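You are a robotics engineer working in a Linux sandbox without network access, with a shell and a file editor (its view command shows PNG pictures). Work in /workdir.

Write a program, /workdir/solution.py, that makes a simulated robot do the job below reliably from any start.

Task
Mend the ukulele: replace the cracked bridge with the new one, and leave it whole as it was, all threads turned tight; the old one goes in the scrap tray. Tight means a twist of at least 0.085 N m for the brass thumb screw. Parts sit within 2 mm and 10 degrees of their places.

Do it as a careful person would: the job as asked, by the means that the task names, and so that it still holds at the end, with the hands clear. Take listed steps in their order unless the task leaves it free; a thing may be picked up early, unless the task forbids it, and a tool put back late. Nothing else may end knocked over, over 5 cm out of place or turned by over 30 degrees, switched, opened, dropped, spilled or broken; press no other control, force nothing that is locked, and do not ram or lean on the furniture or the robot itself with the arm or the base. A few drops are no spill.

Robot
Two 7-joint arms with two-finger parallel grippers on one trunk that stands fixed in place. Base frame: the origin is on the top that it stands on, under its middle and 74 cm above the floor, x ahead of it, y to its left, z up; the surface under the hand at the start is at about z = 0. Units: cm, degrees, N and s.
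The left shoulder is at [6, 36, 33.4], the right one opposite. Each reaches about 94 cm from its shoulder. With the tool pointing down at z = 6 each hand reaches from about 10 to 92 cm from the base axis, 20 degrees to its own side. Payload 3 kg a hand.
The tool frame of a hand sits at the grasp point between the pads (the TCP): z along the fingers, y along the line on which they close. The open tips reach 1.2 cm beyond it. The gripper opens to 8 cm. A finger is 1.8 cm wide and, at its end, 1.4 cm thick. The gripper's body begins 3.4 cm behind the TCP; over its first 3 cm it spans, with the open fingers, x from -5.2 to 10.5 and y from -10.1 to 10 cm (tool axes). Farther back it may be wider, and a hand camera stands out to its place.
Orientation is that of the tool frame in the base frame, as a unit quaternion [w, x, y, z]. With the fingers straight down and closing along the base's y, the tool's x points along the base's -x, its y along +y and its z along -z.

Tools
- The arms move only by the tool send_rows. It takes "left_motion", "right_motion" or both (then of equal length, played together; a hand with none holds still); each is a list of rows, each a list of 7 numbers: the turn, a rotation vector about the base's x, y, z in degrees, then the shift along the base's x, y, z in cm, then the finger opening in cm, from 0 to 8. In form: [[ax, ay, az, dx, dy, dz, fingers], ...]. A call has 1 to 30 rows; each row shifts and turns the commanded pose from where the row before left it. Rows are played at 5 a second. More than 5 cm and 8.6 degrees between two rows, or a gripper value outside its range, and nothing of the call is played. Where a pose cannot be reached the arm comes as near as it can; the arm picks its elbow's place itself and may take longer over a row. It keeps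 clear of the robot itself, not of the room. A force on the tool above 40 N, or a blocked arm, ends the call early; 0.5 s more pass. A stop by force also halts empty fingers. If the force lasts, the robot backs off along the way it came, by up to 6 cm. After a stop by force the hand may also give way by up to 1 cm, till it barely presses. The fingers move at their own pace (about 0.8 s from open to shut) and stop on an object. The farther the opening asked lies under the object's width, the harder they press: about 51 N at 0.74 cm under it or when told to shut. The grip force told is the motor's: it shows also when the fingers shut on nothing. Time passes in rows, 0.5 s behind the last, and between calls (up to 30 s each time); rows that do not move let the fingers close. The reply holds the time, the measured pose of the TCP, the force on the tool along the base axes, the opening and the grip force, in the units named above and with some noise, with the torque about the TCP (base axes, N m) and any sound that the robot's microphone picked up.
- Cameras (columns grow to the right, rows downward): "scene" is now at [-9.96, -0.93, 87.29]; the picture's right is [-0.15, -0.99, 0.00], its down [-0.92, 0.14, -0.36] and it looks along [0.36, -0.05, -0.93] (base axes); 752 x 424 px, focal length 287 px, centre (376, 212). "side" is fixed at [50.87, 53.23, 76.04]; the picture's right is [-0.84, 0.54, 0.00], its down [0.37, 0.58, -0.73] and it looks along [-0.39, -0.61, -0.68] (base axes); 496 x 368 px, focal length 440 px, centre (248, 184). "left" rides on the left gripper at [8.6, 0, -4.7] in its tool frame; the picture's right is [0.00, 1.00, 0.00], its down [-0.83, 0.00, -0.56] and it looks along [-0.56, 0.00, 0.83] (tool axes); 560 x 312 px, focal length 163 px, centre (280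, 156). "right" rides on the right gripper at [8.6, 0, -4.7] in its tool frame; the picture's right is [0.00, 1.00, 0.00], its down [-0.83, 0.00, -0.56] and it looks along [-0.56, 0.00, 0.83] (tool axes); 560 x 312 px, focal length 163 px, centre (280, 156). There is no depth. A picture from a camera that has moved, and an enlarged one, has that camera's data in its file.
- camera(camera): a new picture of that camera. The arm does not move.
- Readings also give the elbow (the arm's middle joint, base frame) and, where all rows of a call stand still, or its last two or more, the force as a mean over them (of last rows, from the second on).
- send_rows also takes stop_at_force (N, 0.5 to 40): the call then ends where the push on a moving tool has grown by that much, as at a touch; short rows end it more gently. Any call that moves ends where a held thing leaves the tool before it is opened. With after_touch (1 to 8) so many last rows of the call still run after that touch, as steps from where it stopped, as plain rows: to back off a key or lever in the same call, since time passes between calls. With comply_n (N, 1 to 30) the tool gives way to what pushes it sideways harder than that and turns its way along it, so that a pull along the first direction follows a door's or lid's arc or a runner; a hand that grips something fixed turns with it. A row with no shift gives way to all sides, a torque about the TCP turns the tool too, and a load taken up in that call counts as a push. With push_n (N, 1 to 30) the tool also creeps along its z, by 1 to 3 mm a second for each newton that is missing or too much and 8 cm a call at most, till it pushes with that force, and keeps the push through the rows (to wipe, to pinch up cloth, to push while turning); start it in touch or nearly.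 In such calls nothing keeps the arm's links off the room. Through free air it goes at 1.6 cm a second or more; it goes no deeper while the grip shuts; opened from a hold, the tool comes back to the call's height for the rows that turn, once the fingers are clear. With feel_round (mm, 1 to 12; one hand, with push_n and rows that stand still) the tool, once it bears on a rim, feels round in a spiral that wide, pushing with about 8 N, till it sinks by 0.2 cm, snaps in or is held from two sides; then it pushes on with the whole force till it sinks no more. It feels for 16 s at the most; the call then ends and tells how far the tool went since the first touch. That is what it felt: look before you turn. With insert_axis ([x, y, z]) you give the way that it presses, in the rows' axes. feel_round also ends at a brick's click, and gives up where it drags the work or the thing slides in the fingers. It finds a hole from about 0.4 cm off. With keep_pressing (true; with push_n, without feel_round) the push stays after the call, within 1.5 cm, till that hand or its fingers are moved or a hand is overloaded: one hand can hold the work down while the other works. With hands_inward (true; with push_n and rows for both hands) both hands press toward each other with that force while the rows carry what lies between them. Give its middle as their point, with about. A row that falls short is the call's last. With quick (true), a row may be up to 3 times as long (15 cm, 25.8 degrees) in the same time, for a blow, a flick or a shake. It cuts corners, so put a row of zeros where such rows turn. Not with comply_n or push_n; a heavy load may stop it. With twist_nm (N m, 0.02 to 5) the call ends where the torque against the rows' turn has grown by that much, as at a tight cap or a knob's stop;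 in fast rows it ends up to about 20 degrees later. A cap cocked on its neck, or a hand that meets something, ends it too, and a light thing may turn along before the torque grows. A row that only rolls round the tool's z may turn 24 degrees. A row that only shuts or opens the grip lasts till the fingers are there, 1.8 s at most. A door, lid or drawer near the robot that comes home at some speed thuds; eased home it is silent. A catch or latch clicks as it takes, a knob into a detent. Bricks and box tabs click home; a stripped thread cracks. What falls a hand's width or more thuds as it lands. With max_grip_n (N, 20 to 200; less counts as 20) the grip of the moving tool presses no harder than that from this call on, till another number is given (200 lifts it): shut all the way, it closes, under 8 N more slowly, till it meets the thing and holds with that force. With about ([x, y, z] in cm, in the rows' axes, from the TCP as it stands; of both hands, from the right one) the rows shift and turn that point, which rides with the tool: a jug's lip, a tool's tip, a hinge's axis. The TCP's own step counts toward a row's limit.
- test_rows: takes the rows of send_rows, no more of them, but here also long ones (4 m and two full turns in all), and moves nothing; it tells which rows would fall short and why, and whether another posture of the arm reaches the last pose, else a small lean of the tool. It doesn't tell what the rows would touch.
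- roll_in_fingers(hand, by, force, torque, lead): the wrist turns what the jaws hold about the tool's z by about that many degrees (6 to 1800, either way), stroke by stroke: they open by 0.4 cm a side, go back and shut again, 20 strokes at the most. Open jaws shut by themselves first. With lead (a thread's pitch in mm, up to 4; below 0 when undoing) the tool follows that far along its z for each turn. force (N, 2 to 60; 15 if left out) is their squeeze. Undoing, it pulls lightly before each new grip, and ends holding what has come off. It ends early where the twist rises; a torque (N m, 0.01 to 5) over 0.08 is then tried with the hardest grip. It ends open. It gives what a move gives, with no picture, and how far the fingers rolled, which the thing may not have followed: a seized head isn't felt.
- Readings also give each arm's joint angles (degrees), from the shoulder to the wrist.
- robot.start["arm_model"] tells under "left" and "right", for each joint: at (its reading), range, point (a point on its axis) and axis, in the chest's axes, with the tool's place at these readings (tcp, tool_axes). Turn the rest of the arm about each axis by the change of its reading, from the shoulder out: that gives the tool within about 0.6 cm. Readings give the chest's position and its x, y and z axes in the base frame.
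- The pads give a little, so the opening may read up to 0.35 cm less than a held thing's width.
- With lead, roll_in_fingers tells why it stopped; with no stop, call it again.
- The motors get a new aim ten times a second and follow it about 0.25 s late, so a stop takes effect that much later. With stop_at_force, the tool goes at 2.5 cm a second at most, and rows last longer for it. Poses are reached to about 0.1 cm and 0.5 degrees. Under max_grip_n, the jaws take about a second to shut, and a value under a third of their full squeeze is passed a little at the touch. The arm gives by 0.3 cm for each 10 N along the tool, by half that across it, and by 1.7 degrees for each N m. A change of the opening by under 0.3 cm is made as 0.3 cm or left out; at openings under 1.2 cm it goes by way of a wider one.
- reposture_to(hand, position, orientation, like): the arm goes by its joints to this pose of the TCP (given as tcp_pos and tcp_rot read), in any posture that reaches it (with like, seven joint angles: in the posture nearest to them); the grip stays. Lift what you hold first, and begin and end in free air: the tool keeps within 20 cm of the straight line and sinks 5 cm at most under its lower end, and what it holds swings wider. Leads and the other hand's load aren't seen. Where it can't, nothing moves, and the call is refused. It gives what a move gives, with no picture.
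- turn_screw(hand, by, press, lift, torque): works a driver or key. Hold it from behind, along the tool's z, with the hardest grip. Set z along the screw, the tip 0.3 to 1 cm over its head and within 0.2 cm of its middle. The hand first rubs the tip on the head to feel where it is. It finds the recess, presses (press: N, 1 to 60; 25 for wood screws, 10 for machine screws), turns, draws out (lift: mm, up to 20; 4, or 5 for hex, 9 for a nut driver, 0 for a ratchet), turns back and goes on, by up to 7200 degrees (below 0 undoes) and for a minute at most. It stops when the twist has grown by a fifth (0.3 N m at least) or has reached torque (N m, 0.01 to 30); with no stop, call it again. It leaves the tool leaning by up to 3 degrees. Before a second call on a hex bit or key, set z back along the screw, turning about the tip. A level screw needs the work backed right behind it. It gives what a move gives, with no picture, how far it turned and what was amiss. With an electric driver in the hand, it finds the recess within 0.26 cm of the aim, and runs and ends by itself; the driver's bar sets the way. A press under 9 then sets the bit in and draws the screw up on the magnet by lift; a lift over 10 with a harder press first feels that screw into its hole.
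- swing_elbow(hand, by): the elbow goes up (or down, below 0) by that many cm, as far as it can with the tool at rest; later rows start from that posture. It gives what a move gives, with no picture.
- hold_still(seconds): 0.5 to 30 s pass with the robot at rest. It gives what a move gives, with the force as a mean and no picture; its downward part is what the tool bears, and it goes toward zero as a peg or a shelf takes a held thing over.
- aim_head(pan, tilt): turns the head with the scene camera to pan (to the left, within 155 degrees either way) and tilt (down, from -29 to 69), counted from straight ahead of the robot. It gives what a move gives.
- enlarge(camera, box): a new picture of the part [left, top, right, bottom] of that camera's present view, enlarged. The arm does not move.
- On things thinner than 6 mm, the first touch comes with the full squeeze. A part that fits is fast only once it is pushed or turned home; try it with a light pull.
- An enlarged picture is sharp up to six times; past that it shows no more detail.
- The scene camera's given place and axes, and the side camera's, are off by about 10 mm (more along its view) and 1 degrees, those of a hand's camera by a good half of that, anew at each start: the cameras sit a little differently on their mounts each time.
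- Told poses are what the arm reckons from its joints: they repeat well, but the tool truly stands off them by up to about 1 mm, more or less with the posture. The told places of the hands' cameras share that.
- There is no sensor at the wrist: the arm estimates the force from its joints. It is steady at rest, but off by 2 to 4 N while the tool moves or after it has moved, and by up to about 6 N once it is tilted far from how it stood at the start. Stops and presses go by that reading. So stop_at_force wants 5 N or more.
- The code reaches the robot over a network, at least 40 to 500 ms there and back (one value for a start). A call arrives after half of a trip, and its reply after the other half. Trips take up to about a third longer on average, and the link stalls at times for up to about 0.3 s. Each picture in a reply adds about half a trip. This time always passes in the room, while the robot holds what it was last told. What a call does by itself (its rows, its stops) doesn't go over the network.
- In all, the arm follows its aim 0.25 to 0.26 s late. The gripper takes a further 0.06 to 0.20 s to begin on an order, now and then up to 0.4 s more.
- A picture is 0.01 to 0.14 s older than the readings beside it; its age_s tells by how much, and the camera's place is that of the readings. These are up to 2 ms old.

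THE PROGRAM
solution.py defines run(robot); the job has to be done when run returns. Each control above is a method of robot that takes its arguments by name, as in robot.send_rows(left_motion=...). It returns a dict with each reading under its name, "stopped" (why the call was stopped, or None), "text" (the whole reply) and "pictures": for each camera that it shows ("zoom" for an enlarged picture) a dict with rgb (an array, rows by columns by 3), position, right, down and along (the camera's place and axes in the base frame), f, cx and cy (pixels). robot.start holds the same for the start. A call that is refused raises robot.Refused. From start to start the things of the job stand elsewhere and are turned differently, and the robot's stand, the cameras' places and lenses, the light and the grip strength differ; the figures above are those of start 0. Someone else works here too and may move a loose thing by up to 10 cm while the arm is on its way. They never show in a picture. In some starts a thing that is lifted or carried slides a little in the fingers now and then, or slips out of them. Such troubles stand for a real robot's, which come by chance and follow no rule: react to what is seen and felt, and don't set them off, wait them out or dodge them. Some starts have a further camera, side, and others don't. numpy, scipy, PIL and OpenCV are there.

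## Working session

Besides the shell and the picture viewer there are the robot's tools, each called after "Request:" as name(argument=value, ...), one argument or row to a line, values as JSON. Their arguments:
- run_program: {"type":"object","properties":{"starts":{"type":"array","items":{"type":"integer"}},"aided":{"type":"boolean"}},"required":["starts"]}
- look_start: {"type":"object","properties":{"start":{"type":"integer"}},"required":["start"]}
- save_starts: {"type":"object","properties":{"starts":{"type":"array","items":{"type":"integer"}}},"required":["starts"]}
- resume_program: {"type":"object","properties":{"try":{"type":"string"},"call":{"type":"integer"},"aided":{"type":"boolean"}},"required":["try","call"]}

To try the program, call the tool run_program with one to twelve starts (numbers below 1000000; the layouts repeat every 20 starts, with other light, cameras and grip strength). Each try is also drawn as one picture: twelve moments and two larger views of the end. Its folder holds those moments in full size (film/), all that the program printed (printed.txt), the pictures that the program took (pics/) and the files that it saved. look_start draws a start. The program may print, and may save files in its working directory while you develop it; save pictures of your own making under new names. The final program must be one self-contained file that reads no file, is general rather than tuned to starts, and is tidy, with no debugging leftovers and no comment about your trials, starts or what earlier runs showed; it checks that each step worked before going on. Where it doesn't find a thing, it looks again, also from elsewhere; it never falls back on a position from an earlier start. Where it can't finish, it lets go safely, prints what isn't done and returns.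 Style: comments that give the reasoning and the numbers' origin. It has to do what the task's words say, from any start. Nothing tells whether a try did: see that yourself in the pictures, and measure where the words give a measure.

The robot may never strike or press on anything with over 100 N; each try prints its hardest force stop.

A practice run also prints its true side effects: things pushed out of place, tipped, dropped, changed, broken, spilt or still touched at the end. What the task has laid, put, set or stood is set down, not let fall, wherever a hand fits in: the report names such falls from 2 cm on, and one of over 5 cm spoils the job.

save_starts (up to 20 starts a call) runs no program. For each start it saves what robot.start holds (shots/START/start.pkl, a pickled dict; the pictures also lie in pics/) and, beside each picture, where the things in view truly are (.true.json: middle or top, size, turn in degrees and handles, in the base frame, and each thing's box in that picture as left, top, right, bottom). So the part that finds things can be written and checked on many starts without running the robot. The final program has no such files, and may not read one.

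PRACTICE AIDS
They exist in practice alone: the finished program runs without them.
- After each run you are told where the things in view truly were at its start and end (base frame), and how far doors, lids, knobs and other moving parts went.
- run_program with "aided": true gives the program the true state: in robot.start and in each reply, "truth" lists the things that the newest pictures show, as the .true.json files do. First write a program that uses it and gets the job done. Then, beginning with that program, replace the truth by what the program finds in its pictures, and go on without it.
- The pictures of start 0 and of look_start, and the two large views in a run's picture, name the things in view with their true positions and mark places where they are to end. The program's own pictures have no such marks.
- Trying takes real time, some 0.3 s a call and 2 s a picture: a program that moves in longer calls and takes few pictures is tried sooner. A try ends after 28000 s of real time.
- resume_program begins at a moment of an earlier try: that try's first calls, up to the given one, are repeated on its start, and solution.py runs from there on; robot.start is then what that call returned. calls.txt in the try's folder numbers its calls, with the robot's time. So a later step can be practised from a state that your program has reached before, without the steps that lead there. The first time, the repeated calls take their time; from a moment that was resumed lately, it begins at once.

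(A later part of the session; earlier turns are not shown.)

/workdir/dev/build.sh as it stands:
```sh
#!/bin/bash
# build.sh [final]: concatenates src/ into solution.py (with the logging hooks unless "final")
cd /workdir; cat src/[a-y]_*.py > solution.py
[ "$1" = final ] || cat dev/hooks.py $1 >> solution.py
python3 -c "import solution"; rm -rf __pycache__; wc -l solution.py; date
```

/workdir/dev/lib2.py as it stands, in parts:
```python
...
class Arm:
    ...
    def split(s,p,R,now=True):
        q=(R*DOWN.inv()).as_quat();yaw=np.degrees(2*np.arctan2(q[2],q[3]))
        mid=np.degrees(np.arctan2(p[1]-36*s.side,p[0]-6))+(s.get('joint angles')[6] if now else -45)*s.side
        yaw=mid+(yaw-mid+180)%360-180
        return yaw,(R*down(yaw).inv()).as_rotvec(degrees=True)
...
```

Request:
run_program(
  starts=[172,173,174,175,176,177,178,179,180,181,182,183],
)

```text
start 172: the program ran to its end; ended at 856 s after 365 calls; force stops 0; side effects: none; picture: runs/038_start172/film.png
truly, at the start (base frame, cm): new bridge middle [33.4, 22.4, 0.8], turned -15.0 degrees; cover plate middle [27.0, 3.0, 6.6], turned -90.0 degrees; brass thumb screw middle [27.0, 10.3, 6.2], turned -90.0 degrees; brass thumb screw middle [27.0, -4.3, 6.2], turned -90.0 degrees; cracked bridge middle [27.0, 3.0, 5.8], turned -90.0 degrees; scrap tray top [19.0, -20.5, 0.4], turned 90.0 degrees; resonator leaflet middle [51.2, -3.3, 13.3], turned -89.0 degrees; pickup leaflet middle [57.8, 55.0, 13.3], turned -90.0 degrees; resonator ukulele middle [27.0, -12.7, 3.9], turned -90.0 degrees; black screw coil middle [37.5, 44.0, 0.6], turned -90.0 degrees; scrap tray middle [19.0, -20.5, 1.1], turned -90.0 degrees
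truly, at the end (base frame, cm): new bridge middle [26.8, 2.9, 5.8], turned 91.0 degrees; cover plate middle [26.9, 2.9, 6.6], turned -90.0 degrees; brass thumb screw middle [26.8, 10.2, 6.2], turned 68.0 degrees; brass thumb screw middle [26.9, -4.4, 6.2], turned 73.0 degrees; cracked bridge middle [18.0, -18.1, 1.2], turned -51.0 degrees; scrap tray top [19.0, -20.5, 0.4], turned 90.0 degrees

start 173: the program ran to its end; ended at 878 s after 362 calls; force stops 0; side effects: none; picture: runs/038_start173/film.png
truly, at the start (base frame, cm): new bridge middle [35.4, 21.1, 0.8], turned 86.0 degrees; cover plate middle [27.0, 3.0, 6.6], turned -90.0 degrees; brass thumb screw middle [27.0, 10.3, 6.2], turned -90.0 degrees; brass thumb screw middle [27.0, -4.3, 6.2], turned -90.0 degrees; scrap tray top [19.0, -20.5, 0.4], turned 90.0 degrees; resonator leaflet middle [52.1, -3.3, 13.3], turned -98.0 degrees; pickup leaflet middle [57.9, 55.0, 13.3], turned -90.0 degrees; black screw coil middle [37.5, 44.0, 0.6], turned -90.0 degrees; open nickel cover middle [38.0, 55.0, 0.9], turned -90.0 degrees
truly, at the end (base frame, cm): new bridge middle [27.0, 2.8, 5.8], turned -90.0 degrees; cover plate middle [27.1, 2.9, 6.6], turned -90.0 degrees; brass thumb screw middle [27.0, 10.1, 6.2], turned 68.0 degrees; brass thumb screw middle [26.9, -4.5, 6.2], turned 35.0 degrees; cracked bridge middle [18.0, -18.5, 1.2], turned -51.0 degrees; scrap tray top [19.0, -20.5, 0.4], turned 90.0 degrees

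start 174: the program ran to its end; ended at 711 s after 397 calls; force stops 0; side effects: none; picture: runs/038_start174/film.png
truly, at the start (base frame, cm): new bridge middle [23.4, 13.0, 0.8], turned 97.0 degrees; cover plate middle [22.0, -2.0, 6.6], turned -90.0 degrees; brass thumb screw middle [22.0, 5.3, 6.2], turned -90.0 degrees; brass thumb screw middle [22.0, -9.3, 6.2], turned -90.0 degrees; scrap tray top [14.0, -25.5, 0.4], turned 90.0 degrees; resonator leaflet middle [46.6, -6.6, 13.3], turned -102.0 degrees; polish bottle middle [27.5, -53.5, 4.1], turned -90.0 degrees; duster middle [43.9, -64.2, 2.5], its own corners [[45.2, -54.6, 0.1], [40.9, -63.3, 0.1], [43.8, -70.8, 0.1], [42.8, -60.4, 4.2]], 16% lying open; oil vial middle [21.0, -54.5, 3.0], turned -90.0 degrees
truly, at the end (base frame, cm): new bridge middle [23.4, 13.0, 0.8], turned 97.0 degrees; cover plate middle [5.9, 17.4, 1.1], turned -156.0 degrees; brass thumb screw middle [16.0, 18.6, 1.6], turned -70.0 degrees; brass thumb screw middle [16.0, 14.5, 1.6], turned 73.0 degrees; cracked bridge middle [15.1, -23.4, 1.2], turned -46.0 degrees; scrap tray top [14.0, -25.5, 0.4], turned 90.0 degrees
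Could not seat the new bridge: the new bridge could not be picked up
Could not seat the new bridge: the new bridge could not be picked up
Could not seat the new bridge: the new bridge could not be picked up
Could not seat the new bridge: the new bridge could not be picked up
Not done: seat the new bridge; put the cover plate on; put the neck screw in; start the neck screw; put the tail screw in; start the tail screw; tighten the tail screw; tighten the neck screw

start 175: the program ran to its end; ended at 1004 s after 365 calls; force stops 0; side effects: none; picture: runs/038_start175/film.png
truly, at the start (base frame, cm): new bridge middle [31.5, 27.1, 0.8], turned 158.0 degrees; cover plate middle [27.0, 3.0, 6.6], turned -90.0 degrees; brass thumb screw middle [27.0, 10.3, 6.2], turned -90.0 degrees; brass thumb screw middle [27.0, -4.3, 6.2], turned -90.0 degrees; cracked bridge middle [27.0, 3.0, 5.8], turned -90.0 degrees; scrap tray top [19.0, -20.5, 0.4], turned 90.0 degrees; resonator leaflet middle [56.9, 0.7, 13.3], turned -88.0 degrees; pickup leaflet middle [57.9, 55.0, 13.3], turned -90.0 degrees; black screw coil middle [37.5, 44.0, 0.6], turned -90.0 degrees; open nickel cover middle [38.0, 55.0, 0.9], turned -90.0 degrees
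truly, at the end (base frame, cm): new bridge middle [27.0, 2.8, 5.8], turned -90.0 degrees; cover plate middle [27.0, 2.8, 6.6], turned -90.0 degrees; brass thumb screw middle [27.0, 10.1, 6.2], turned 61.0 degrees; brass thumb screw middle [26.9, -4.5, 6.2], turned 106.0 degrees; cracked bridge middle [19.0, -20.4, 1.2], turned -72.0 degrees; scrap tray top [19.0, -20.5, 0.4], turned 90.0 degrees

start 176: the program ran to its end; ended at 851 s after 359 calls; force stops 0; side effects: none; picture: runs/038_start176/film.png
truly, at the start (base frame, cm): new bridge middle [44.3, 22.2, 0.8], turned -37.0 degrees; cover plate middle [32.0, -2.0, 6.6], turned -90.0 degrees; brass thumb screw middle [32.0, 5.3, 6.2], turned -90.0 degrees; brass thumb screw middle [32.0, -9.3, 6.2], turned -90.0 degrees; cracked bridge middle [32.0, -2.0, 5.8], turned -90.0 degrees; scrap tray top [24.0, -25.5, 0.4], turned 90.0 degrees; resonator leaflet middle [56.1, -4.6, 13.3], turned -96.0 degrees; pickup leaflet middle [62.9, 50.0, 13.3], turned -90.0 degrees; resonator ukulele middle [32.0, -17.7, 3.9], turned -90.0 degrees; black screw coil middle [42.5, 39.0, 0.6], turned -90.0 degrees; scrap tray middle [24.0, -25.5, 1.1], turned -90.0 degrees; open nickel cover middle [43.0, 50.0, 0.9], turned -90.0 degrees
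truly, at the end (base frame, cm): new bridge middle [32.0, -2.3, 5.8], turned 90.0 degrees; cover plate middle [32.0, -2.2, 6.6], turned -91.0 degrees; brass thumb screw middle [32.0, 5.1, 6.2], turned 24.0 degrees; brass thumb screw middle [31.9, -9.5, 6.2], turned 52.0 degrees; cracked bridge middle [23.3, -23.5, 1.2], turned -48.0 degrees; scrap tray top [24.0, -25.5, 0.4], turned 90.0 degrees

start 177: the program ran to its end; ended at 875 s after 362 calls; force stops 0; side effects: none; picture: runs/038_start177/film.png
truly, at the start (base frame, cm): new bridge middle [45.9, 18.6, 0.8], turned -90.0 degrees; cover plate middle [32.0, 3.0, 6.6], turned -90.0 degrees; brass thumb screw middle [32.0, 10.3, 6.2], turned -90.0 degrees; brass thumb screw middle [32.0, -4.3, 6.2], turned -90.0 degrees; cracked bridge middle [32.0, 3.0, 5.8], turned -90.0 degrees; scrap tray top [24.0, -20.5, 0.4], turned 90.0 degrees; resonator leaflet middle [58.6, -13.6, 13.3], turned -81.0 degrees; pickup leaflet middle [62.9, 55.0, 13.3], turned -90.0 degrees; black screw coil middle [42.5, 44.0, 0.6], turned -90.0 degrees; resonator ukulele middle [32.0, -12.7, 3.9], turned -90.0 degrees
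truly, at the end (base frame, cm): new bridge middle [32.1, 2.9, 5.8], turned -91.0 degrees; cover plate middle [32.0, 2.9, 6.6], turned -91.0 degrees; brass thumb screw middle [32.1, 10.3, 6.2], turned 44.0 degrees; brass thumb screw middle [31.9, -4.3, 6.2], turned 151.0 degrees; cracked bridge middle [23.1, -18.3, 1.2], turned -58.0 degrees; scrap tray top [24.0, -20.5, 0.4], turned 90.0 degrees

start 178: the program ran to its end; ended at 860 s after 366 calls; force stops 0; side effects: none; picture: runs/038_start178/film.png
truly, at the start (base frame, cm): new bridge middle [25.0, 23.3, 0.8], turned 42.0 degrees; cover plate middle [27.0, -2.0, 6.6], turned -90.0 degrees; brass thumb screw middle [27.0, 5.3, 6.2], turned -90.0 degrees; brass thumb screw middle [27.0, -9.3, 6.2], turned -90.0 degrees; cracked bridge middle [27.0, -2.0, 5.8], turned -90.0 degrees; scrap tray top [19.0, -25.5, 0.4], turned 90.0 degrees; resonator leaflet middle [48.6, 0.3, 13.3], turned -89.0 degrees; polish bottle middle [32.5, -53.5, 4.1], turned -90.0 degrees; duster middle [48.9, -64.3, 2.5], its own corners [[50.1, -54.6, 0.1], [45.9, -63.3, 0.1], [48.8, -70.9, 0.1], [47.7, -60.4, 4.2]], 16% lying open; pickup leaflet middle [57.9, 50.0, 13.3], turned -90.0 degrees; oil vial middle [26.0, -54.5, 3.0], turned -90.0 degrees; scrap tray middle [19.0, -25.5, 1.1], turned -90.0 degrees
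truly, at the end (base frame, cm): new bridge middle [27.0, -2.2, 5.8], turned 90.0 degrees; cover plate middle [27.0, -2.3, 6.6], turned -91.0 degrees; brass thumb screw middle [27.1, 5.1, 6.2], turned 156.0 degrees; brass thumb screw middle [26.9, -9.5, 6.2], turned 38.0 degrees; cracked bridge middle [18.0, -23.3, 1.2], turned -53.0 degrees; scrap tray top [19.0, -25.5, 0.4], turned 90.0 degrees

start 179: the program ran to its end; ended at 634 s after 306 calls; force stops 3, the hardest at 40 N; side effects: none; picture: runs/038_start179/film.png
truly, at the start (base frame, cm): new bridge middle [23.3, 18.6, 0.8], turned 137.0 degrees; cover plate middle [22.0, -2.0, 6.6], turned -90.0 degrees; brass thumb screw middle [22.0, 5.3, 6.2], turned -90.0 degrees; brass thumb screw middle [22.0, -9.3, 6.2], turned -90.0 degrees; cracked bridge middle [22.0, -2.0, 5.8], turned -90.0 degrees; scrap tray top [14.0, -25.5, 0.4], turned 90.0 degrees; resonator leaflet middle [49.4, -21.1, 13.3], turned -88.0 degrees; pickup leaflet middle [52.9, 50.0, 13.3], turned -90.0 degrees; duster middle [43.9, -64.3, 2.5], its own corners [[45.1, -54.6, 0.1], [40.9, -63.3, 0.1], [43.8, -70.9, 0.1], [42.7, -60.4, 4.2]], 16% lying open; black screw coil middle [32.5, 39.0, 0.6], turned -90.0 degrees; polish bottle middle [27.5, -53.5, 4.1], turned -90.0 degrees
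truly, at the end (base frame, cm): new bridge middle [23.3, 18.6, 0.8], turned 137.0 degrees; cover plate middle [6.0, 16.4, 1.1], turned -155.0 degrees; brass thumb screw middle [16.0, 18.5, 1.6], turned 117.0 degrees; brass thumb screw middle [15.9, 14.6, 1.6], turned 98.0 degrees; cracked bridge middle [12.9, -23.5, 1.2], turned -9.0 degrees; scrap tray top [14.0, -25.5, 0.4], turned 90.0 degrees
Could not seat the new bridge: the new bridge does not go into its ring
Could not seat the new bridge: the right arm did not get through (stopped in row 5 (right hand): the force on the tool passed its limit at 40 N (the readings are from after the stop); the commanded pose is now the measured one)
Could not seat the new bridge: the right arm did not get through (stopped in row 5 (right hand): the force on the tool passed its limit at 40 N (the readings are from after the stop); the commanded pose is now the measured one)
Could not seat the new bridge: the right arm did not get through (stopped in row 5 (right hand): the force on the tool passed its limit at 40 N (the readings are from after the stop); the commanded pose is now the measured one)
Not done: seat the new bridge; put the cover plate on; put the neck screw in; start the neck screw; put the tail screw in; start the tail screw; tighten the tail screw; tighten the neck screw

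start 180: the program ran to its end; ended at 961 s after 357 calls; force stops 0; side effects: none; picture: runs/038_start180/film.png
truly, at the start (base frame, cm): new bridge middle [32.1, 17.3, 0.8], turned -45.0 degrees; cover plate middle [22.0, -2.0, 6.6], turned -90.0 degrees; brass thumb screw middle [22.0, 5.3, 6.2], turned -90.0 degrees; brass thumb screw middle [22.0, -9.3, 6.2], turned -90.0 degrees; cracked bridge middle [22.0, -2.0, 5.8], turned -90.0 degrees; scrap tray top [14.0, -25.5, 0.4], turned 90.0 degrees; resonator leaflet middle [50.5, -17.6, 13.3], turned -95.0 degrees; duster middle [43.9, -64.3, 2.5], its own corners [[45.1, -54.6, 0.1], [40.9, -63.3, 0.1], [43.8, -70.9, 0.1], [42.7, -60.4, 4.2]], 16% lying open; polish bottle middle [27.5, -53.5, 4.1], turned -90.0 degrees
truly, at the end (base frame, cm): new bridge middle [22.1, -2.2, 5.8], turned 89.0 degrees; cover plate middle [22.1, -2.3, 6.6], turned -91.0 degrees; brass thumb screw middle [22.2, 5.1, 6.2], turned 70.0 degrees; brass thumb screw middle [21.9, -9.5, 6.2], turned 94.0 degrees; cracked bridge middle [14.0, -23.3, 1.2], turned -8.0 degrees; scrap tray top [14.0, -25.5, 0.4], turned 90.0 degrees

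start 181: the program ran to its end; ended at 911 s after 365 calls; force stops 0; side effects: none; picture: runs/038_start181/film.png
truly, at the start (base frame, cm): new bridge middle [42.0, 22.9, 0.8], turned -127.0 degrees; cover plate middle [32.0, -2.0, 6.6], turned -90.0 degrees; brass thumb screw middle [32.0, 5.3, 6.2], turned -90.0 degrees; brass thumb screw middle [32.0, -9.3, 6.2], turned -90.0 degrees; cracked bridge middle [32.0, -2.0, 5.8], turned -90.0 degrees; scrap tray top [24.0, -25.5, 0.4], turned 90.0 degrees; resonator leaflet middle [60.8, -18.1, 13.3], turned -88.0 degrees; resonator ukulele middle [32.0, -17.7, 3.9], turned -90.0 degrees; black screw coil middle [42.5, 39.0, 0.6], turned -90.0 degrees; scrap tray middle [24.0, -25.5, 1.1], turned -90.0 degrees; polish bottle middle [37.5, -53.5, 4.1], turned -90.0 degrees; pickup leaflet middle [62.9, 50.0, 13.3], turned -90.0 degrees; oil vial middle [31.0, -54.5, 3.0], turned -90.0 degrees; open nickel cover middle [43.0, 50.0, 0.9], turned -90.0 degrees
truly, at the end (base frame, cm): new bridge middle [32.0, -2.1, 5.8], turned -91.0 degrees; cover plate middle [32.0, -2.0, 6.6], turned -91.0 degrees; brass thumb screw middle [32.1, 5.2, 6.2], turned 63.0 degrees; brass thumb screw middle [32.0, -9.4, 6.2], turned 153.0 degrees; cracked bridge middle [23.0, -25.2, 1.2], turned -59.0 degrees; scrap tray top [24.0, -25.5, 0.4], turned 90.0 degrees

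start 182: the program ran to its end; ended at 863 s after 376 calls; force stops 0; side effects: none; picture: runs/038_start182/film.png
truly, at the start (base frame, cm): new bridge middle [42.7, 21.3, 0.8], turned 93.0 degrees; cover plate middle [32.0, -2.0, 6.6], turned -90.0 degrees; brass thumb screw middle [32.0, 5.3, 6.2], turned -90.0 degrees; brass thumb screw middle [32.0, -9.3, 6.2], turned -90.0 degrees; cracked bridge middle [32.0, -2.0, 5.8], turned -90.0 degrees; scrap tray top [24.0, -25.5, 0.4], turned 90.0 degrees; resonator leaflet middle [60.0, -17.9, 13.3], turned -98.0 degrees; resonator ukulele middle [32.0, -17.7, 3.9], turned -90.0 degrees
truly, at the end (base frame, cm): new bridge middle [32.0, -1.9, 5.8], turned 90.0 degrees; cover plate middle [32.0, -1.9, 6.6], turned -90.0 degrees; brass thumb screw middle [32.0, 5.3, 6.2], turned 66.0 degrees; brass thumb screw middle [32.0, -9.3, 6.2], turned 69.0 degrees; cracked bridge middle [23.0, -25.4, 1.2], turned -59.0 degrees; scrap tray top [24.0, -25.5, 0.4], turned 90.0 degrees

start 183: the program ran to its end; ended at 897 s after 363 calls; force stops 0; side effects: none; picture: runs/038_start183/film.png
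truly, at the start (base frame, cm): new bridge middle [27.7, 20.9, 0.8], turned 159.0 degrees; cover plate middle [22.0, 3.0, 6.6], turned -90.0 degrees; brass thumb screw middle [22.0, 10.3, 6.2], turned -90.0 degrees; brass thumb screw middle [22.0, -4.3, 6.2], turned -90.0 degrees; cracked bridge middle [22.0, 3.0, 5.8], turned -90.0 degrees; scrap tray top [14.0, -20.5, 0.4], turned 90.0 degrees; resonator leaflet middle [46.0, 6.8, 13.3], turned -95.0 degrees; pickup leaflet middle [52.9, 55.0, 13.3], turned -90.0 degrees; black screw coil middle [32.5, 44.0, 0.6], turned -90.0 degrees; resonator ukulele middle [22.0, -12.7, 3.9], turned -90.0 degrees
truly, at the end (base frame, cm): new bridge middle [22.0, 2.8, 5.8], turned 88.0 degrees; cover plate middle [22.0, 2.7, 6.6], turned -91.0 degrees; brass thumb screw middle [22.2, 10.1, 6.2], turned 126.0 degrees; brass thumb screw middle [21.9, -4.5, 6.2], turned 110.0 degrees; cracked bridge middle [13.0, -18.4, 1.2], turned -57.0 degrees; scrap tray top [14.0, -20.5, 0.4], turned 90.0 degrees
```

```bash
cd /workdir; ls runs/038_start174/pics/*.png | xargs -n1 basename | tr '\n' ' '; echo; ls runs/038_start179/pics/*.png | xargs -n1 basename | tr '\n' ' '; echo; sed -n '175,310p' runs/038_start179/calls.txt | awk '{printf "%s:%s:%s ", $1,$2,substr($4,1,4)}'; echo; echo;  sed -n '175,270p' runs/038_start174/calls.txt | awk '{printf "%s:%s:%s ", $1,$2,substr($4,1,4)}'; cat dev/resume.sh dev/hooks.py dev/v.py
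```

```text
000_left.png 000_right.png 000_scene.png 000_side.png 009_scene.png 010_zoom.png 015_zoom.png 018_zoom.png 022_zoom.png 026_zoom.png 035_scene.png 036_zoom.png 037_zoom.png 039_zoom.png 041_zoom.png 047_zoom.png 050_zoom.png 054_zoom.png 058_zoom.png 062_zoom.png 089_zoom.png 092_zoom.png 095_zoom.png 097_zoom.png 104_zoom.png 106_zoom.png 107_zoom.png 116_zoom.png 121_zoom.png 143_zoom.png 146_zoom.png 149_zoom.png 152_zoom.png 158_zoom.png 160_zoom.png 161_zoom.png 170_zoom.png 177_scene.png 178_zoom.png 179_zoom.png 180_zoom.png 182_zoom.png 186_zoom.png 188_zoom.png 195_zoom.png 204_zoom.png 213_zoom.png 216_zoom.png 218_zoom.png 225_zoom.png 226_zoom.png 232_zoom.png 241_zoom.png 243_zoom.png 245_zoom.png 246_zoom.png 250_zoom.png 252_zoom.png 254_zoom.png 255_zoom.png 258_zoom.png 260_zoom.png 262_zoom.png 263_zoom.png 266_zoom.png 268_zoom.png 270_zoom.png 271_zoom.png 274_zoom.png 277_zoom.png 279_zoom.png 280_zoom.png 283_zoom.png 285_zoom.png 287_zoom.png 288_zoom.png 291_zoom.png 293_zoom.png 295_zoom.png 296_zoom.png 299_zoom.png 301_zoom.png 303_zoom.png 304_zoom.png 308_zoom.png 310_zoom.png 312_zoom.png 313_zoom.png 316_zoom.png 318_zoom.png 320_zoom.png 321_zoom.png 324_zoom.png 326_zoom.png 328_zoom.png 329_zoom.png 332_zoom.png 334_zoom.png 336_zoom.png 337_zoom.png 341_zoom.png 343_zoom.png 345_zoom.png 346_zoom.png 349_zoom.png 351_zoom.png 353_zoom.png 354_zoom.png 357_zoom.png 359_zoom.png 361_zoom.png 362_zoom.png 365_zoom.png 367_zoom.png 369_zoom.png 371_zoom.png 374_zoom.png 376_zoom.png 378_zoom.png 379_zoom.png 382_zoom.png 384_zoom.png 386_zoom.png 387_zoom.png 390_zoom.png 392_zoom.png 394_zoom.png 395_zoom.png 398_zoom.png 400_zoom.png 402_zoom.png 403_zoom.png 407_zoom.png 409_zoom.png 411_zoom.png 412_zoom.png 415_zoom.png 417_zoom.png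 419_zoom.png 420_zoom.png 423_zoom.png 425_zoom.png 427_zoom.png 428_zoom.png 431_zoom.png 433_zoom.png 435_zoom.png 436_zoom.png 
000_left.png 000_right.png 000_scene.png 000_side.png 009_scene.png 010_zoom.png 015_zoom.png 018_zoom.png 022_zoom.png 026_zoom.png 035_scene.png 036_zoom.png 037_zoom.png 039_zoom.png 041_zoom.png 047_zoom.png 050_zoom.png 054_zoom.png 058_zoom.png 062_zoom.png 089_zoom.png 092_zoom.png 095_zoom.png 097_zoom.png 104_zoom.png 106_zoom.png 107_zoom.png 116_zoom.png 121_zoom.png 144_zoom.png 147_zoom.png 150_zoom.png 153_zoom.png 159_zoom.png 161_zoom.png 162_zoom.png 171_zoom.png 178_scene.png 179_zoom.png 180_zoom.png 181_zoom.png 183_zoom.png 187_zoom.png 189_zoom.png 196_zoom.png 205_zoom.png 214_zoom.png 217_zoom.png 219_zoom.png 226_zoom.png 227_zoom.png 230_zoom.png 231_zoom.png 237_zoom.png 246_zoom.png 248_zoom.png 254_zoom.png 256_zoom.png 267_zoom.png 269_zoom.png 280_zoom.png 282_zoom.png 294_zoom.png 296_zoom.png 307_zoom.png 309_zoom.png 320_zoom.png 324_zoom.png 328_zoom.png 333_zoom.png 
175:436.5:repo 176:440.1:repo 177:440.2:test 178:445.0:send 179:445.0:enla 180:445.2:test 181:446.8:send 182:446.9:enla 183:449.8:send 184:449.8:enla 185:452.4:send 186:453.7:send 187:455.3:send 188:464.6:test 189:467.9:send 190:468.0:enla 191:468.6:enla 192:476.1:test 193:478.4:send 194:478.5:enla 195:479.1:enla 196:483.6:send 197:486.4:send 198:487.8:send 199:490.0:send 200:490.0:enla 201:491.4:send 202:491.5:test 203:494.7:send 204:496.5:repo 205:500.1:repo 206:503.7:repo 207:503.8:test 208:507.4:send 209:507.5:enla 210:510.3:send 211:510.4:enla 212:513.0:send 213:514.5:send 214:514.6:test 215:519.8:send 216:519.9:enla 217:521.5:send 218:521.6:enla 219:523.9:send 220:524.9:send 221:525.9:send 222:526.9:send 223:528.0:send 224:529.0:send 225:531.4:send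 226:532.7:send 227:532.8:test 228:534.5:send 229:534.6:enla 230:536.3:send 231:536.4:enla 232:537.8:send 233:538.8:send 234:539.9:send 235:540.9:send 236:542.1:send 237:545.0:send 238:546.3:send 239:546.4:test 240:548.2:send 241:548.2:enla 242:549.9:send 243:550.2:enla 244:551.8:send 245:553.1:send 246:554.1:send 247:554.8:send 248:555.9:send 249:556.9:send 250:558.3:send 251:561.4:send 252:562.6:send 253:562.8:test 254:564.5:send 255:564.6:enla 256:566.3:send 257:566.4:enla 258:568.4:send 259:569.3:send 260:570.3:send 261:571.3:send 262:572.9:send 263:578.6:send 264:579.8:send 265:579.8:test 266:581.7:send 267:581.8:enla 268:583.5:send 269:583.5:enla 270:585.3:send 271:586.4:send 272:587.5:send 273:588.5:send 274:589.6:send 275:590.6:send 276:592.7:send 277:593.9:send 278:594.0:test 279:595.8:send 280:595.9:enla 281:597.5:send 282:597.6:test 283:599.4:send 284:599.5:enla 285:601.1:send 286:601.5:test 287:603.2:send 288:603.3:enla 289:605.0:send 290:605.5:test 291:610.7:send 292:610.8:enla 293:613.3:send 294:614.3:send 295:615.2:send 296:616.2:send 297:619.1:send 298:620.4:send 299:622.1:send 300:622.9:send 301:623.9:send 302:625.5:send 303:625.6:test 304:628.9:send 305:630.0:repo 306:633.6:repo 

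175:446.4:repo 176:446.6:test 177:451.4:send 178:451.6:enla 179:451.9:test 180:453.8:send 181:453.9:enla 182:456.9:send 183:457.0:enla 184:459.7:send 185:461.4:send 186:463.0:send 187:471.6:test 188:475.1:send 189:475.2:enla 190:475.8:enla 191:480.4:send 192:483.6:send 193:485.1:send 194:487.4:send 195:487.5:enla 196:489.1:send 197:489.3:test 198:493.3:send 199:495.0:repo 200:498.9:repo 201:502.5:repo 202:502.7:test 203:506.4:send 204:506.5:enla 205:509.4:send 206:509.6:enla 207:510.9:send 208:511.0:enla 209:512.1:enla 210:512.5:test 211:514.6:send 212:514.7:enla 213:517.6:send 214:517.8:enla 215:519.0:send 216:519.2:enla 217:520.3:enla 218:520.8:test 219:522.8:send 220:523.0:enla 221:525.9:send 222:526.0:enla 223:527.3:send 224:527.4:enla 225:528.6:enla 226:529.1:test 227:531.2:send 228:531.3:enla 229:534.2:send 230:534.3:enla 231:535.6:send 232:535.7:enla 233:536.8:enla 234:537.3:test 235:539.3:send 236:539.5:enla 237:542.5:send 238:542.6:enla 239:543.9:send 240:544.0:enla 241:545.4:enla 242:545.9:test 243:547.9:send 244:548.0:enla 245:551.0:send 246:551.2:enla 247:552.4:send 248:552.6:enla 249:553.6:enla 250:554.2:test 251:556.2:send 252:556.3:enla 253:559.3:send 254:559.4:enla 255:560.7:send 256:560.8:enla 257:562.0:enla 258:562.5:test 259:564.5:send 260:564.7:enla 261:567.6:send 262:567.8:enla 263:569.1:send 264:569.2:enla 265:570.2:enla 266:570.7:test 267:572.7:send 268:572.9:enla 269:575.8:send 270:576.0:enla #!/bin/bash
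# resume.sh RUNDIR CALL [extra.py]: dev build that restores the program's state saved at that call
cd /workdir; dev/build.sh "$3"; echo "_RESUME='$(cat runs/$1/state$2.txt)'" >> solution.py


# ======== development hooks (never in the final file)
import pickle as _pk, time as _time
np.set_printoptions(precision=2,suppress=True,linewidth=250)
_S=dict(n=0,truth=[],t=0,calls=0)
def _log(*a): print(f"{_S['t']:.0f}#{_S['calls']}",*a,file=open('log.txt','a'))
def _ps(p): return f"{p.p} y{p.yaw:.1f} t{p.tilt:.1f}"
def _name(shape): return [k for k,v in globals().items() if v is shape][0]
class _Robot:
    def __init__(s,r): s._r=r;s.start=r.start;s.Refused=r.Refused
    def __getattr__(s,k):
        def f(**a):
            try: r=getattr(s._r,k)(**a)
            except s.Refused as e: _log('  ! REFUSED',k,e);raise
            _S['calls']+=1;_S['t']=r.get('time',_S['t'])
            if r.get('pictures'): _S['truth']=r.get('truth') or []
            ex=[l for l in r['text'].split('\n') if 'sound' in l.lower() or 'stopped' in l or 'short' in l]
            if k=='test_rows' and 'every row' not in r['text']: _log('   short:',r['text'][22:150])
            elif ex:
                h='left' if 'left_motion' in a or a.get('hand')=='left' else 'right'
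                _log('  !',k,[e[:110] for e in ex],r.get(h+'_tcp_pos'),r.get(h+'_contact_force'),r.get(h+'_grip_width'))
            return r
        return f
_best=View.best
def _best2(v,shape,guess,radius,step,twists,freedom,*a,**k):
    m=_best(v,shape,guess,radius,step,twists,freedom,*a,**k);_S['n']+=1;tag=f"m{_S['n']:03d}_{_name(shape)}"
    key={'PLATE':'cover','BRIDGE':'bridge','HEAD':'thumb','SCREW':'thumb','TOPPLED':'thumb','UPTURNED':'thumb','TRAY':'tray'}.get(_name(shape),'???')
    T=[(t['centre'],t.get('yaw'),t.get('tilt')) for t in _S['truth'] if key in t['name'] and 'centre' in t and gap(t['centre'],guess.p)<3]
    _log('   ',tag,'r',radius,'free' if freedom[3] else 'lev' if freedom[2] else 'ly',m and f"{_ps(m.pose)} s{m.support:.2f}",*T)
    if not hasattr(v,'_file'):
        v._file=tag;cv2.imwrite(tag+'.png',v.rgb[...,::-1])
    _pk.dump(dict(file=v._file,picture={k:x for k,x in v.picture.items() if k!='rgb'},eye=v.eye,axes=v.axes,tool=v.tool and (v.tool.p,v.tool.R.as_quat()),opening=v.opening,shape=_name(shape),guess=(guess.p,guess.R.as_quat()),args=(radius,step,twists,freedom,*a),kw=k,pose=m and (m.pose.p,m.pose.R.as_quat()),support=m and m.support,truth=_S['truth']),open(tag+'.pkl','wb'))
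    return m
View.best=_best2
def _wrap(cls,name,fmt=None):
    f=getattr(cls,name)
    def g(s,*a,**k):
        if fmt is None: _log('==',name,*[getattr(x,'name',x) for x in a if isinstance(x,(int,Part,Arm))],f'cpu{_time.process_time():.0f}')
        r=f(s,*a,**k)
        if fmt: _log('  ',name,fmt(s,a,r))
        return r
    setattr(cls,name,g)
for _n in 'survey pick'.split(): _wrap(Job,_n)
_wrap(Job,'calibrate',lambda s,a,r:(a[0].camera_error,_ps(s.ukulele)))
_wrap(Job,'find_leaflets',lambda s,a,r:([_ps(p*level((9.65,0,0))) for p in s.leaflets],[(t['centre'][:2],t['yaw']) for t in _S['truth'] if 'leaflet' in t['name']]))
_wrap(Job,'approach',lambda s,a,r:(r,s.arm.name,s.arm.pose.p,s.arm.angles(s.arm.pose).round(0),np.round(s.arm.readings[s.arm.name+'_joint angles']).astype(int).tolist()))
_wrap(Job,'set_down',lambda s,a,r:(round(r,2),_ps(s.arm.pose*s.arm.load.held)))
_wrap(Job,'line_up',lambda s,a,r:((s.arm.pose*s.arm.load.held).p-a[0].p))
_wrap(Job,'measure_load',lambda s,a,r:(s.arm.load.held.p,(s.arm.load.held.R*s.arm.load.grip.pose.R).as_rotvec(degrees=True)))
_wrap(Job,'screw_height',lambda s,a,r:round(r,3))
_wrap(Job,'resting_places',lambda s,a,r:(len(r),[_ps(p) for p in r[:3]]))
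_wrap(Arm,'shut',lambda s,a,r:(s.pose.p,s.width,s.readings[s.name+'_gripper_force']))
_ov=Job.overviews
def _ov2(s):
    for w,v in _ov(s):
        _S['n']+=1;_pk.dump(dict(wide=w.picture,view=v.picture,error=s.head_error,truth=_S['truth']),open(f"o{_S['n']:03d}.pkl",'wb'));yield w,v
Job.overviews=_ov2
import base64 as _b64, zlib as _zl
_RESUME=None
def _state(j):
    pk=lambda p:p and (p.p,p.R.as_quat())
    parts=[j.plate,j.new,j.old,j.stand,j.tray,j.screws[1],j.screws[-1]]
    return dict(rests=[pk(p) for p in j.rests[:40]],parts=[pk(p.pose) for p in parts],uke=pk(j.ukulele),leaf=[pk(p) for p in j.leaflets],head=j.head_error,err=[j.left.camera_error,j.right.camera_error],arm=j.arm and j.arm.name,
      first=[pk(j.left.first_pose),pk(j.right.first_pose)],model=j.robot.start['arm_model'],rd={k:v for k,v in j.left.readings.items() if k not in('pictures','truth','text','arm_model')},
      pics={h:dict({k:v for k,v in j.robot.start['pictures'][h].items()},rgb=np.zeros((312,560,3),np.uint8)) for h in('left','right')})
_att=Job.attempt
def _att2(j,name,step):
    global _RESUME
    if _RESUME:
        st=_pk.loads(_zl.decompress(_b64.b64decode(_RESUME)))
        if st['name']!=name: return True
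        _RESUME=None;up=lambda x:x and Pose(np.array(x[0]),Rotation.from_quat(x[1]))
        for p,x in zip([j.plate,j.new,j.old,j.stand,j.tray,j.screws[1],j.screws[-1]],st['parts']): p.pose=up(x)
        j.ukulele=up(st['uke']);j.leaflets=[up(x) for x in st['leaf']];j.head_error=st['head'];j.arm=st['arm'] and getattr(j,st['arm'])
        for a,e,f in zip((j.left,j.right),st['err'],st['first']): a.camera_error=e;a.first_pose=up(f)
        _S['calls']=st['calls'];j.rests=[up(x) for x in st.get('rests',[])] or [j.plate.pose]
    _log('#### STEP',name)
    open(f"state{_S['calls']}.txt",'wb').write(_b64.b64encode(_zl.compress(_pk.dumps(dict(_state(j),name=name,calls=_S['calls'])))))
    def step2():
        try: step()
        except Exception as e:
            import traceback
            _log('XXXX',repr(e),[f.name for f in traceback.extract_tb(e.__traceback__) if f.name not in('g','f','step2','<lambda>')]);raise
    return _att(j,name,step2)
Job.attempt=_att2
_wrap(Job,'bears_twist',lambda s,a,r:r)
_wrap(Job,'find');_wrap(Job,'find_fallen',lambda s,a,r:(r,_ps(a[0].pose)))
_to=thread_offset
def thread_offset(*a):
    r=_to(*a);_log('   thread',r);return r
_run=run
def run(robot):
    r=_Robot(robot)
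    if _RESUME:
        st=_pk.loads(_zl.decompress(_b64.b64decode(_RESUME)));r.start={**st['rd'],**robot.start,'pictures':st['pics'],'arm_model':st['model']}
    try: _run(r)
    except Exception as e:
        import traceback
        _log('XXXX CRASH',traceback.format_exc()[-900:]);print('CRASH',repr(e))
import sys,time; sys.path.insert(0,'/workdir/dev')
from u import *
for f in sorted(glob.glob('/workdir/src/[a-y]_*.py')): exec(compile(open(f).read(),f,'exec'))
np.set_printoptions(precision=3,suppress=True,linewidth=170)
def P(run,n): return pickle.load(open(f'/workdir/runs/{run}/{n}.pkl','rb'))
def draw(view,items,k=1,crop=None):
    im=cv2.resize(view.rgb,None,fx=k,fy=k,interpolation=cv2.INTER_CUBIC);allp=[]
    for shape,m in items:
        pose=m.pose if isinstance(m,Match) else m
        pts,px,_=view.trace(shape,pose);allp.append(px)
        for p,q in zip(pts,px):
            ok=isinstance(m,Match) and len(m.points) and np.linalg.norm(m.points-p,axis=1).min()<.02
            cv2.circle(im,tuple(int(round((x*k-.5)*16)) for x in q),16,(0,255,0) if ok else (255,0,255),-1,cv2.LINE_AA,4)
    if crop:
        c=np.vstack(allp).mean(0)*k;im=cv2.getRectSubPix(im,crop,tuple(map(float,c)))
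    return im
def ps(m):
    p=m.pose if isinstance(m,Match) else m
    return f"{p.p} yaw {p.yaw:.1f} tilt {p.tilt:.1f}"+(f" sup {m.support:.2f}" if isinstance(m,Match) else '')
def mkpose(x): return x and Pose(np.array(x[0]),Rotation.from_quat(x[1]))
def meas(run,n=None):
    f=run if n is None else sorted(glob.glob(f'/workdir/runs/{run}*/m{n:03d}_*.pkl'))[-1]
    d=pickle.load(open(f,'rb'));pic=dict(d['picture'],rgb=cv2.imread(f[:f.rindex('/')+1]+d['file']+'.png')[...,::-1].copy())
    v=View(pic,np.zeros(6),mkpose(d['tool']),d['opening']);v.eye,v.axes=d['eye'],d['axes']
    d.update(view=v,S=globals().get(d['shape']),guess=mkpose(d['guess']),pose=mkpose(d['pose']),f=f);return d
def recal(run,ns,quiet=False):
    shots=[]
    for n in ns:
        d=meas(run,n);v=View(d['view'].picture,np.zeros(6),d['view'].tool,d['opening'])
        m=max((v.best(PLATE,d['guess'].moved(dz*Z),2,.2,yaws(2,2),FREE) for dz in (-1,0,1)),key=lambda m:m.support);shots.append((v.picture,m))
    def misses(x): return np.concatenate([((View(p,x[:6]).project(level(at(x[6:8],6.3),x[8]).apply(m.points))-m.pixels)*m.normals).sum(1) for p,m in shots])
    s=least_squares(misses,np.r_[np.zeros(6),m.pose.p[:2],0],loss='soft_l1',f_scale=.4)
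    if not quiet: print(run,s.x,round(s.fun.std(),2),[(round(m.support,2),round(m.pose.p[2],2)) for _,m in shots])
    return s.x[:6]
def remeas(run,n,e):
    d=meas(run,n);v=d['view'];d['view']=View(v.picture,e,v.tool,v.opening);return d
import base64,zlib
class FakeRobot:
    class Refused(Exception): pass
    def test_rows(s,**k): return dict(text='every row is in reach')
def restore(run,call):
    st=pickle.loads(zlib.decompress(base64.b64decode(open(f'/workdir/runs/{run}/state{call}.txt').read())))
    r=FakeRobot();r.start={**st['rd'],'pictures':st['pics'],'arm_model':st['model']};j=Job(r)
    for p,x in zip(j.parts,st['parts']): p.pose=mkpose(x)
    j.ukulele=mkpose(st['uke']);j.leaflets=[mkpose(x) for x in st['leaf']];j.head_error=st['head'];j.arm=st['arm'] and getattr(j,st['arm']);return j
```

View /workdir/runs/038_start179/film.png

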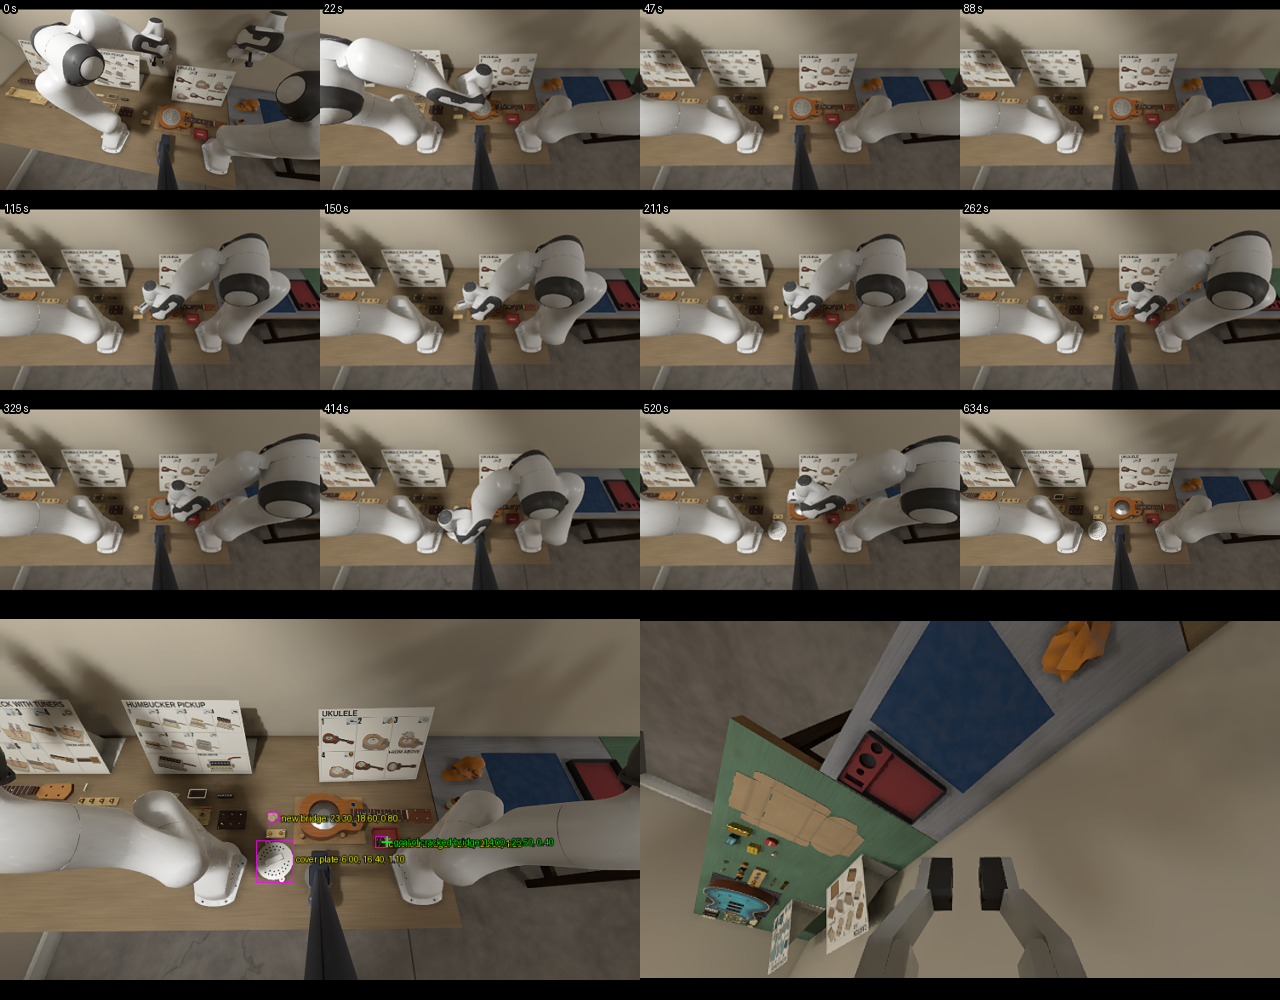

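```bash
cd /workdir && cat > dev/z.py <<'E'
# z.py cols width RUN:n,n ... : tiles the program's own zoom pictures
import sys,glob,cv2,numpy as np
c,w=int(sys.argv[1]),int(sys.argv[2]);ims=[]
for a in sys.argv[3:]:
    r,ns=a.split(':')
    for n in ns.split(','):
        im=cv2.resize(cv2.imread(glob.glob(f'/workdir/runs/{r}/pics/{int(n):03d}_*.png')[0]),(w,w*312//560),interpolation=cv2.INTER_AREA)
        cv2.putText(im,f'{r} {n}',(4,14),0,.5,(0,255,255));ims.append(im)
while len(ims)%c: ims.append(0*ims[0])
cv2.imwrite('/workdir/pics/z.png',np.vstack([np.hstack(ims[i:i+c]) for i in range(0,len(ims),c)]))
E
python3 dev/z.py 4 440 038_start174:241,243,245,246 038_start179:246,248,254,256,267,269,320,333; cat runs/038_start174/pics/243_zoom.json
```

```text
{"position": [24.54, 4.53, 8.06], "right": [-0.9915, -0.1301, -0.0029], "down": [-0.1091, 0.8193, 0.5629], "along": [-0.0709, 0.5584, -0.8265], "f": 906.0, "cx": 299.5, "cy": -5.6, "age_s": 0.046}
```

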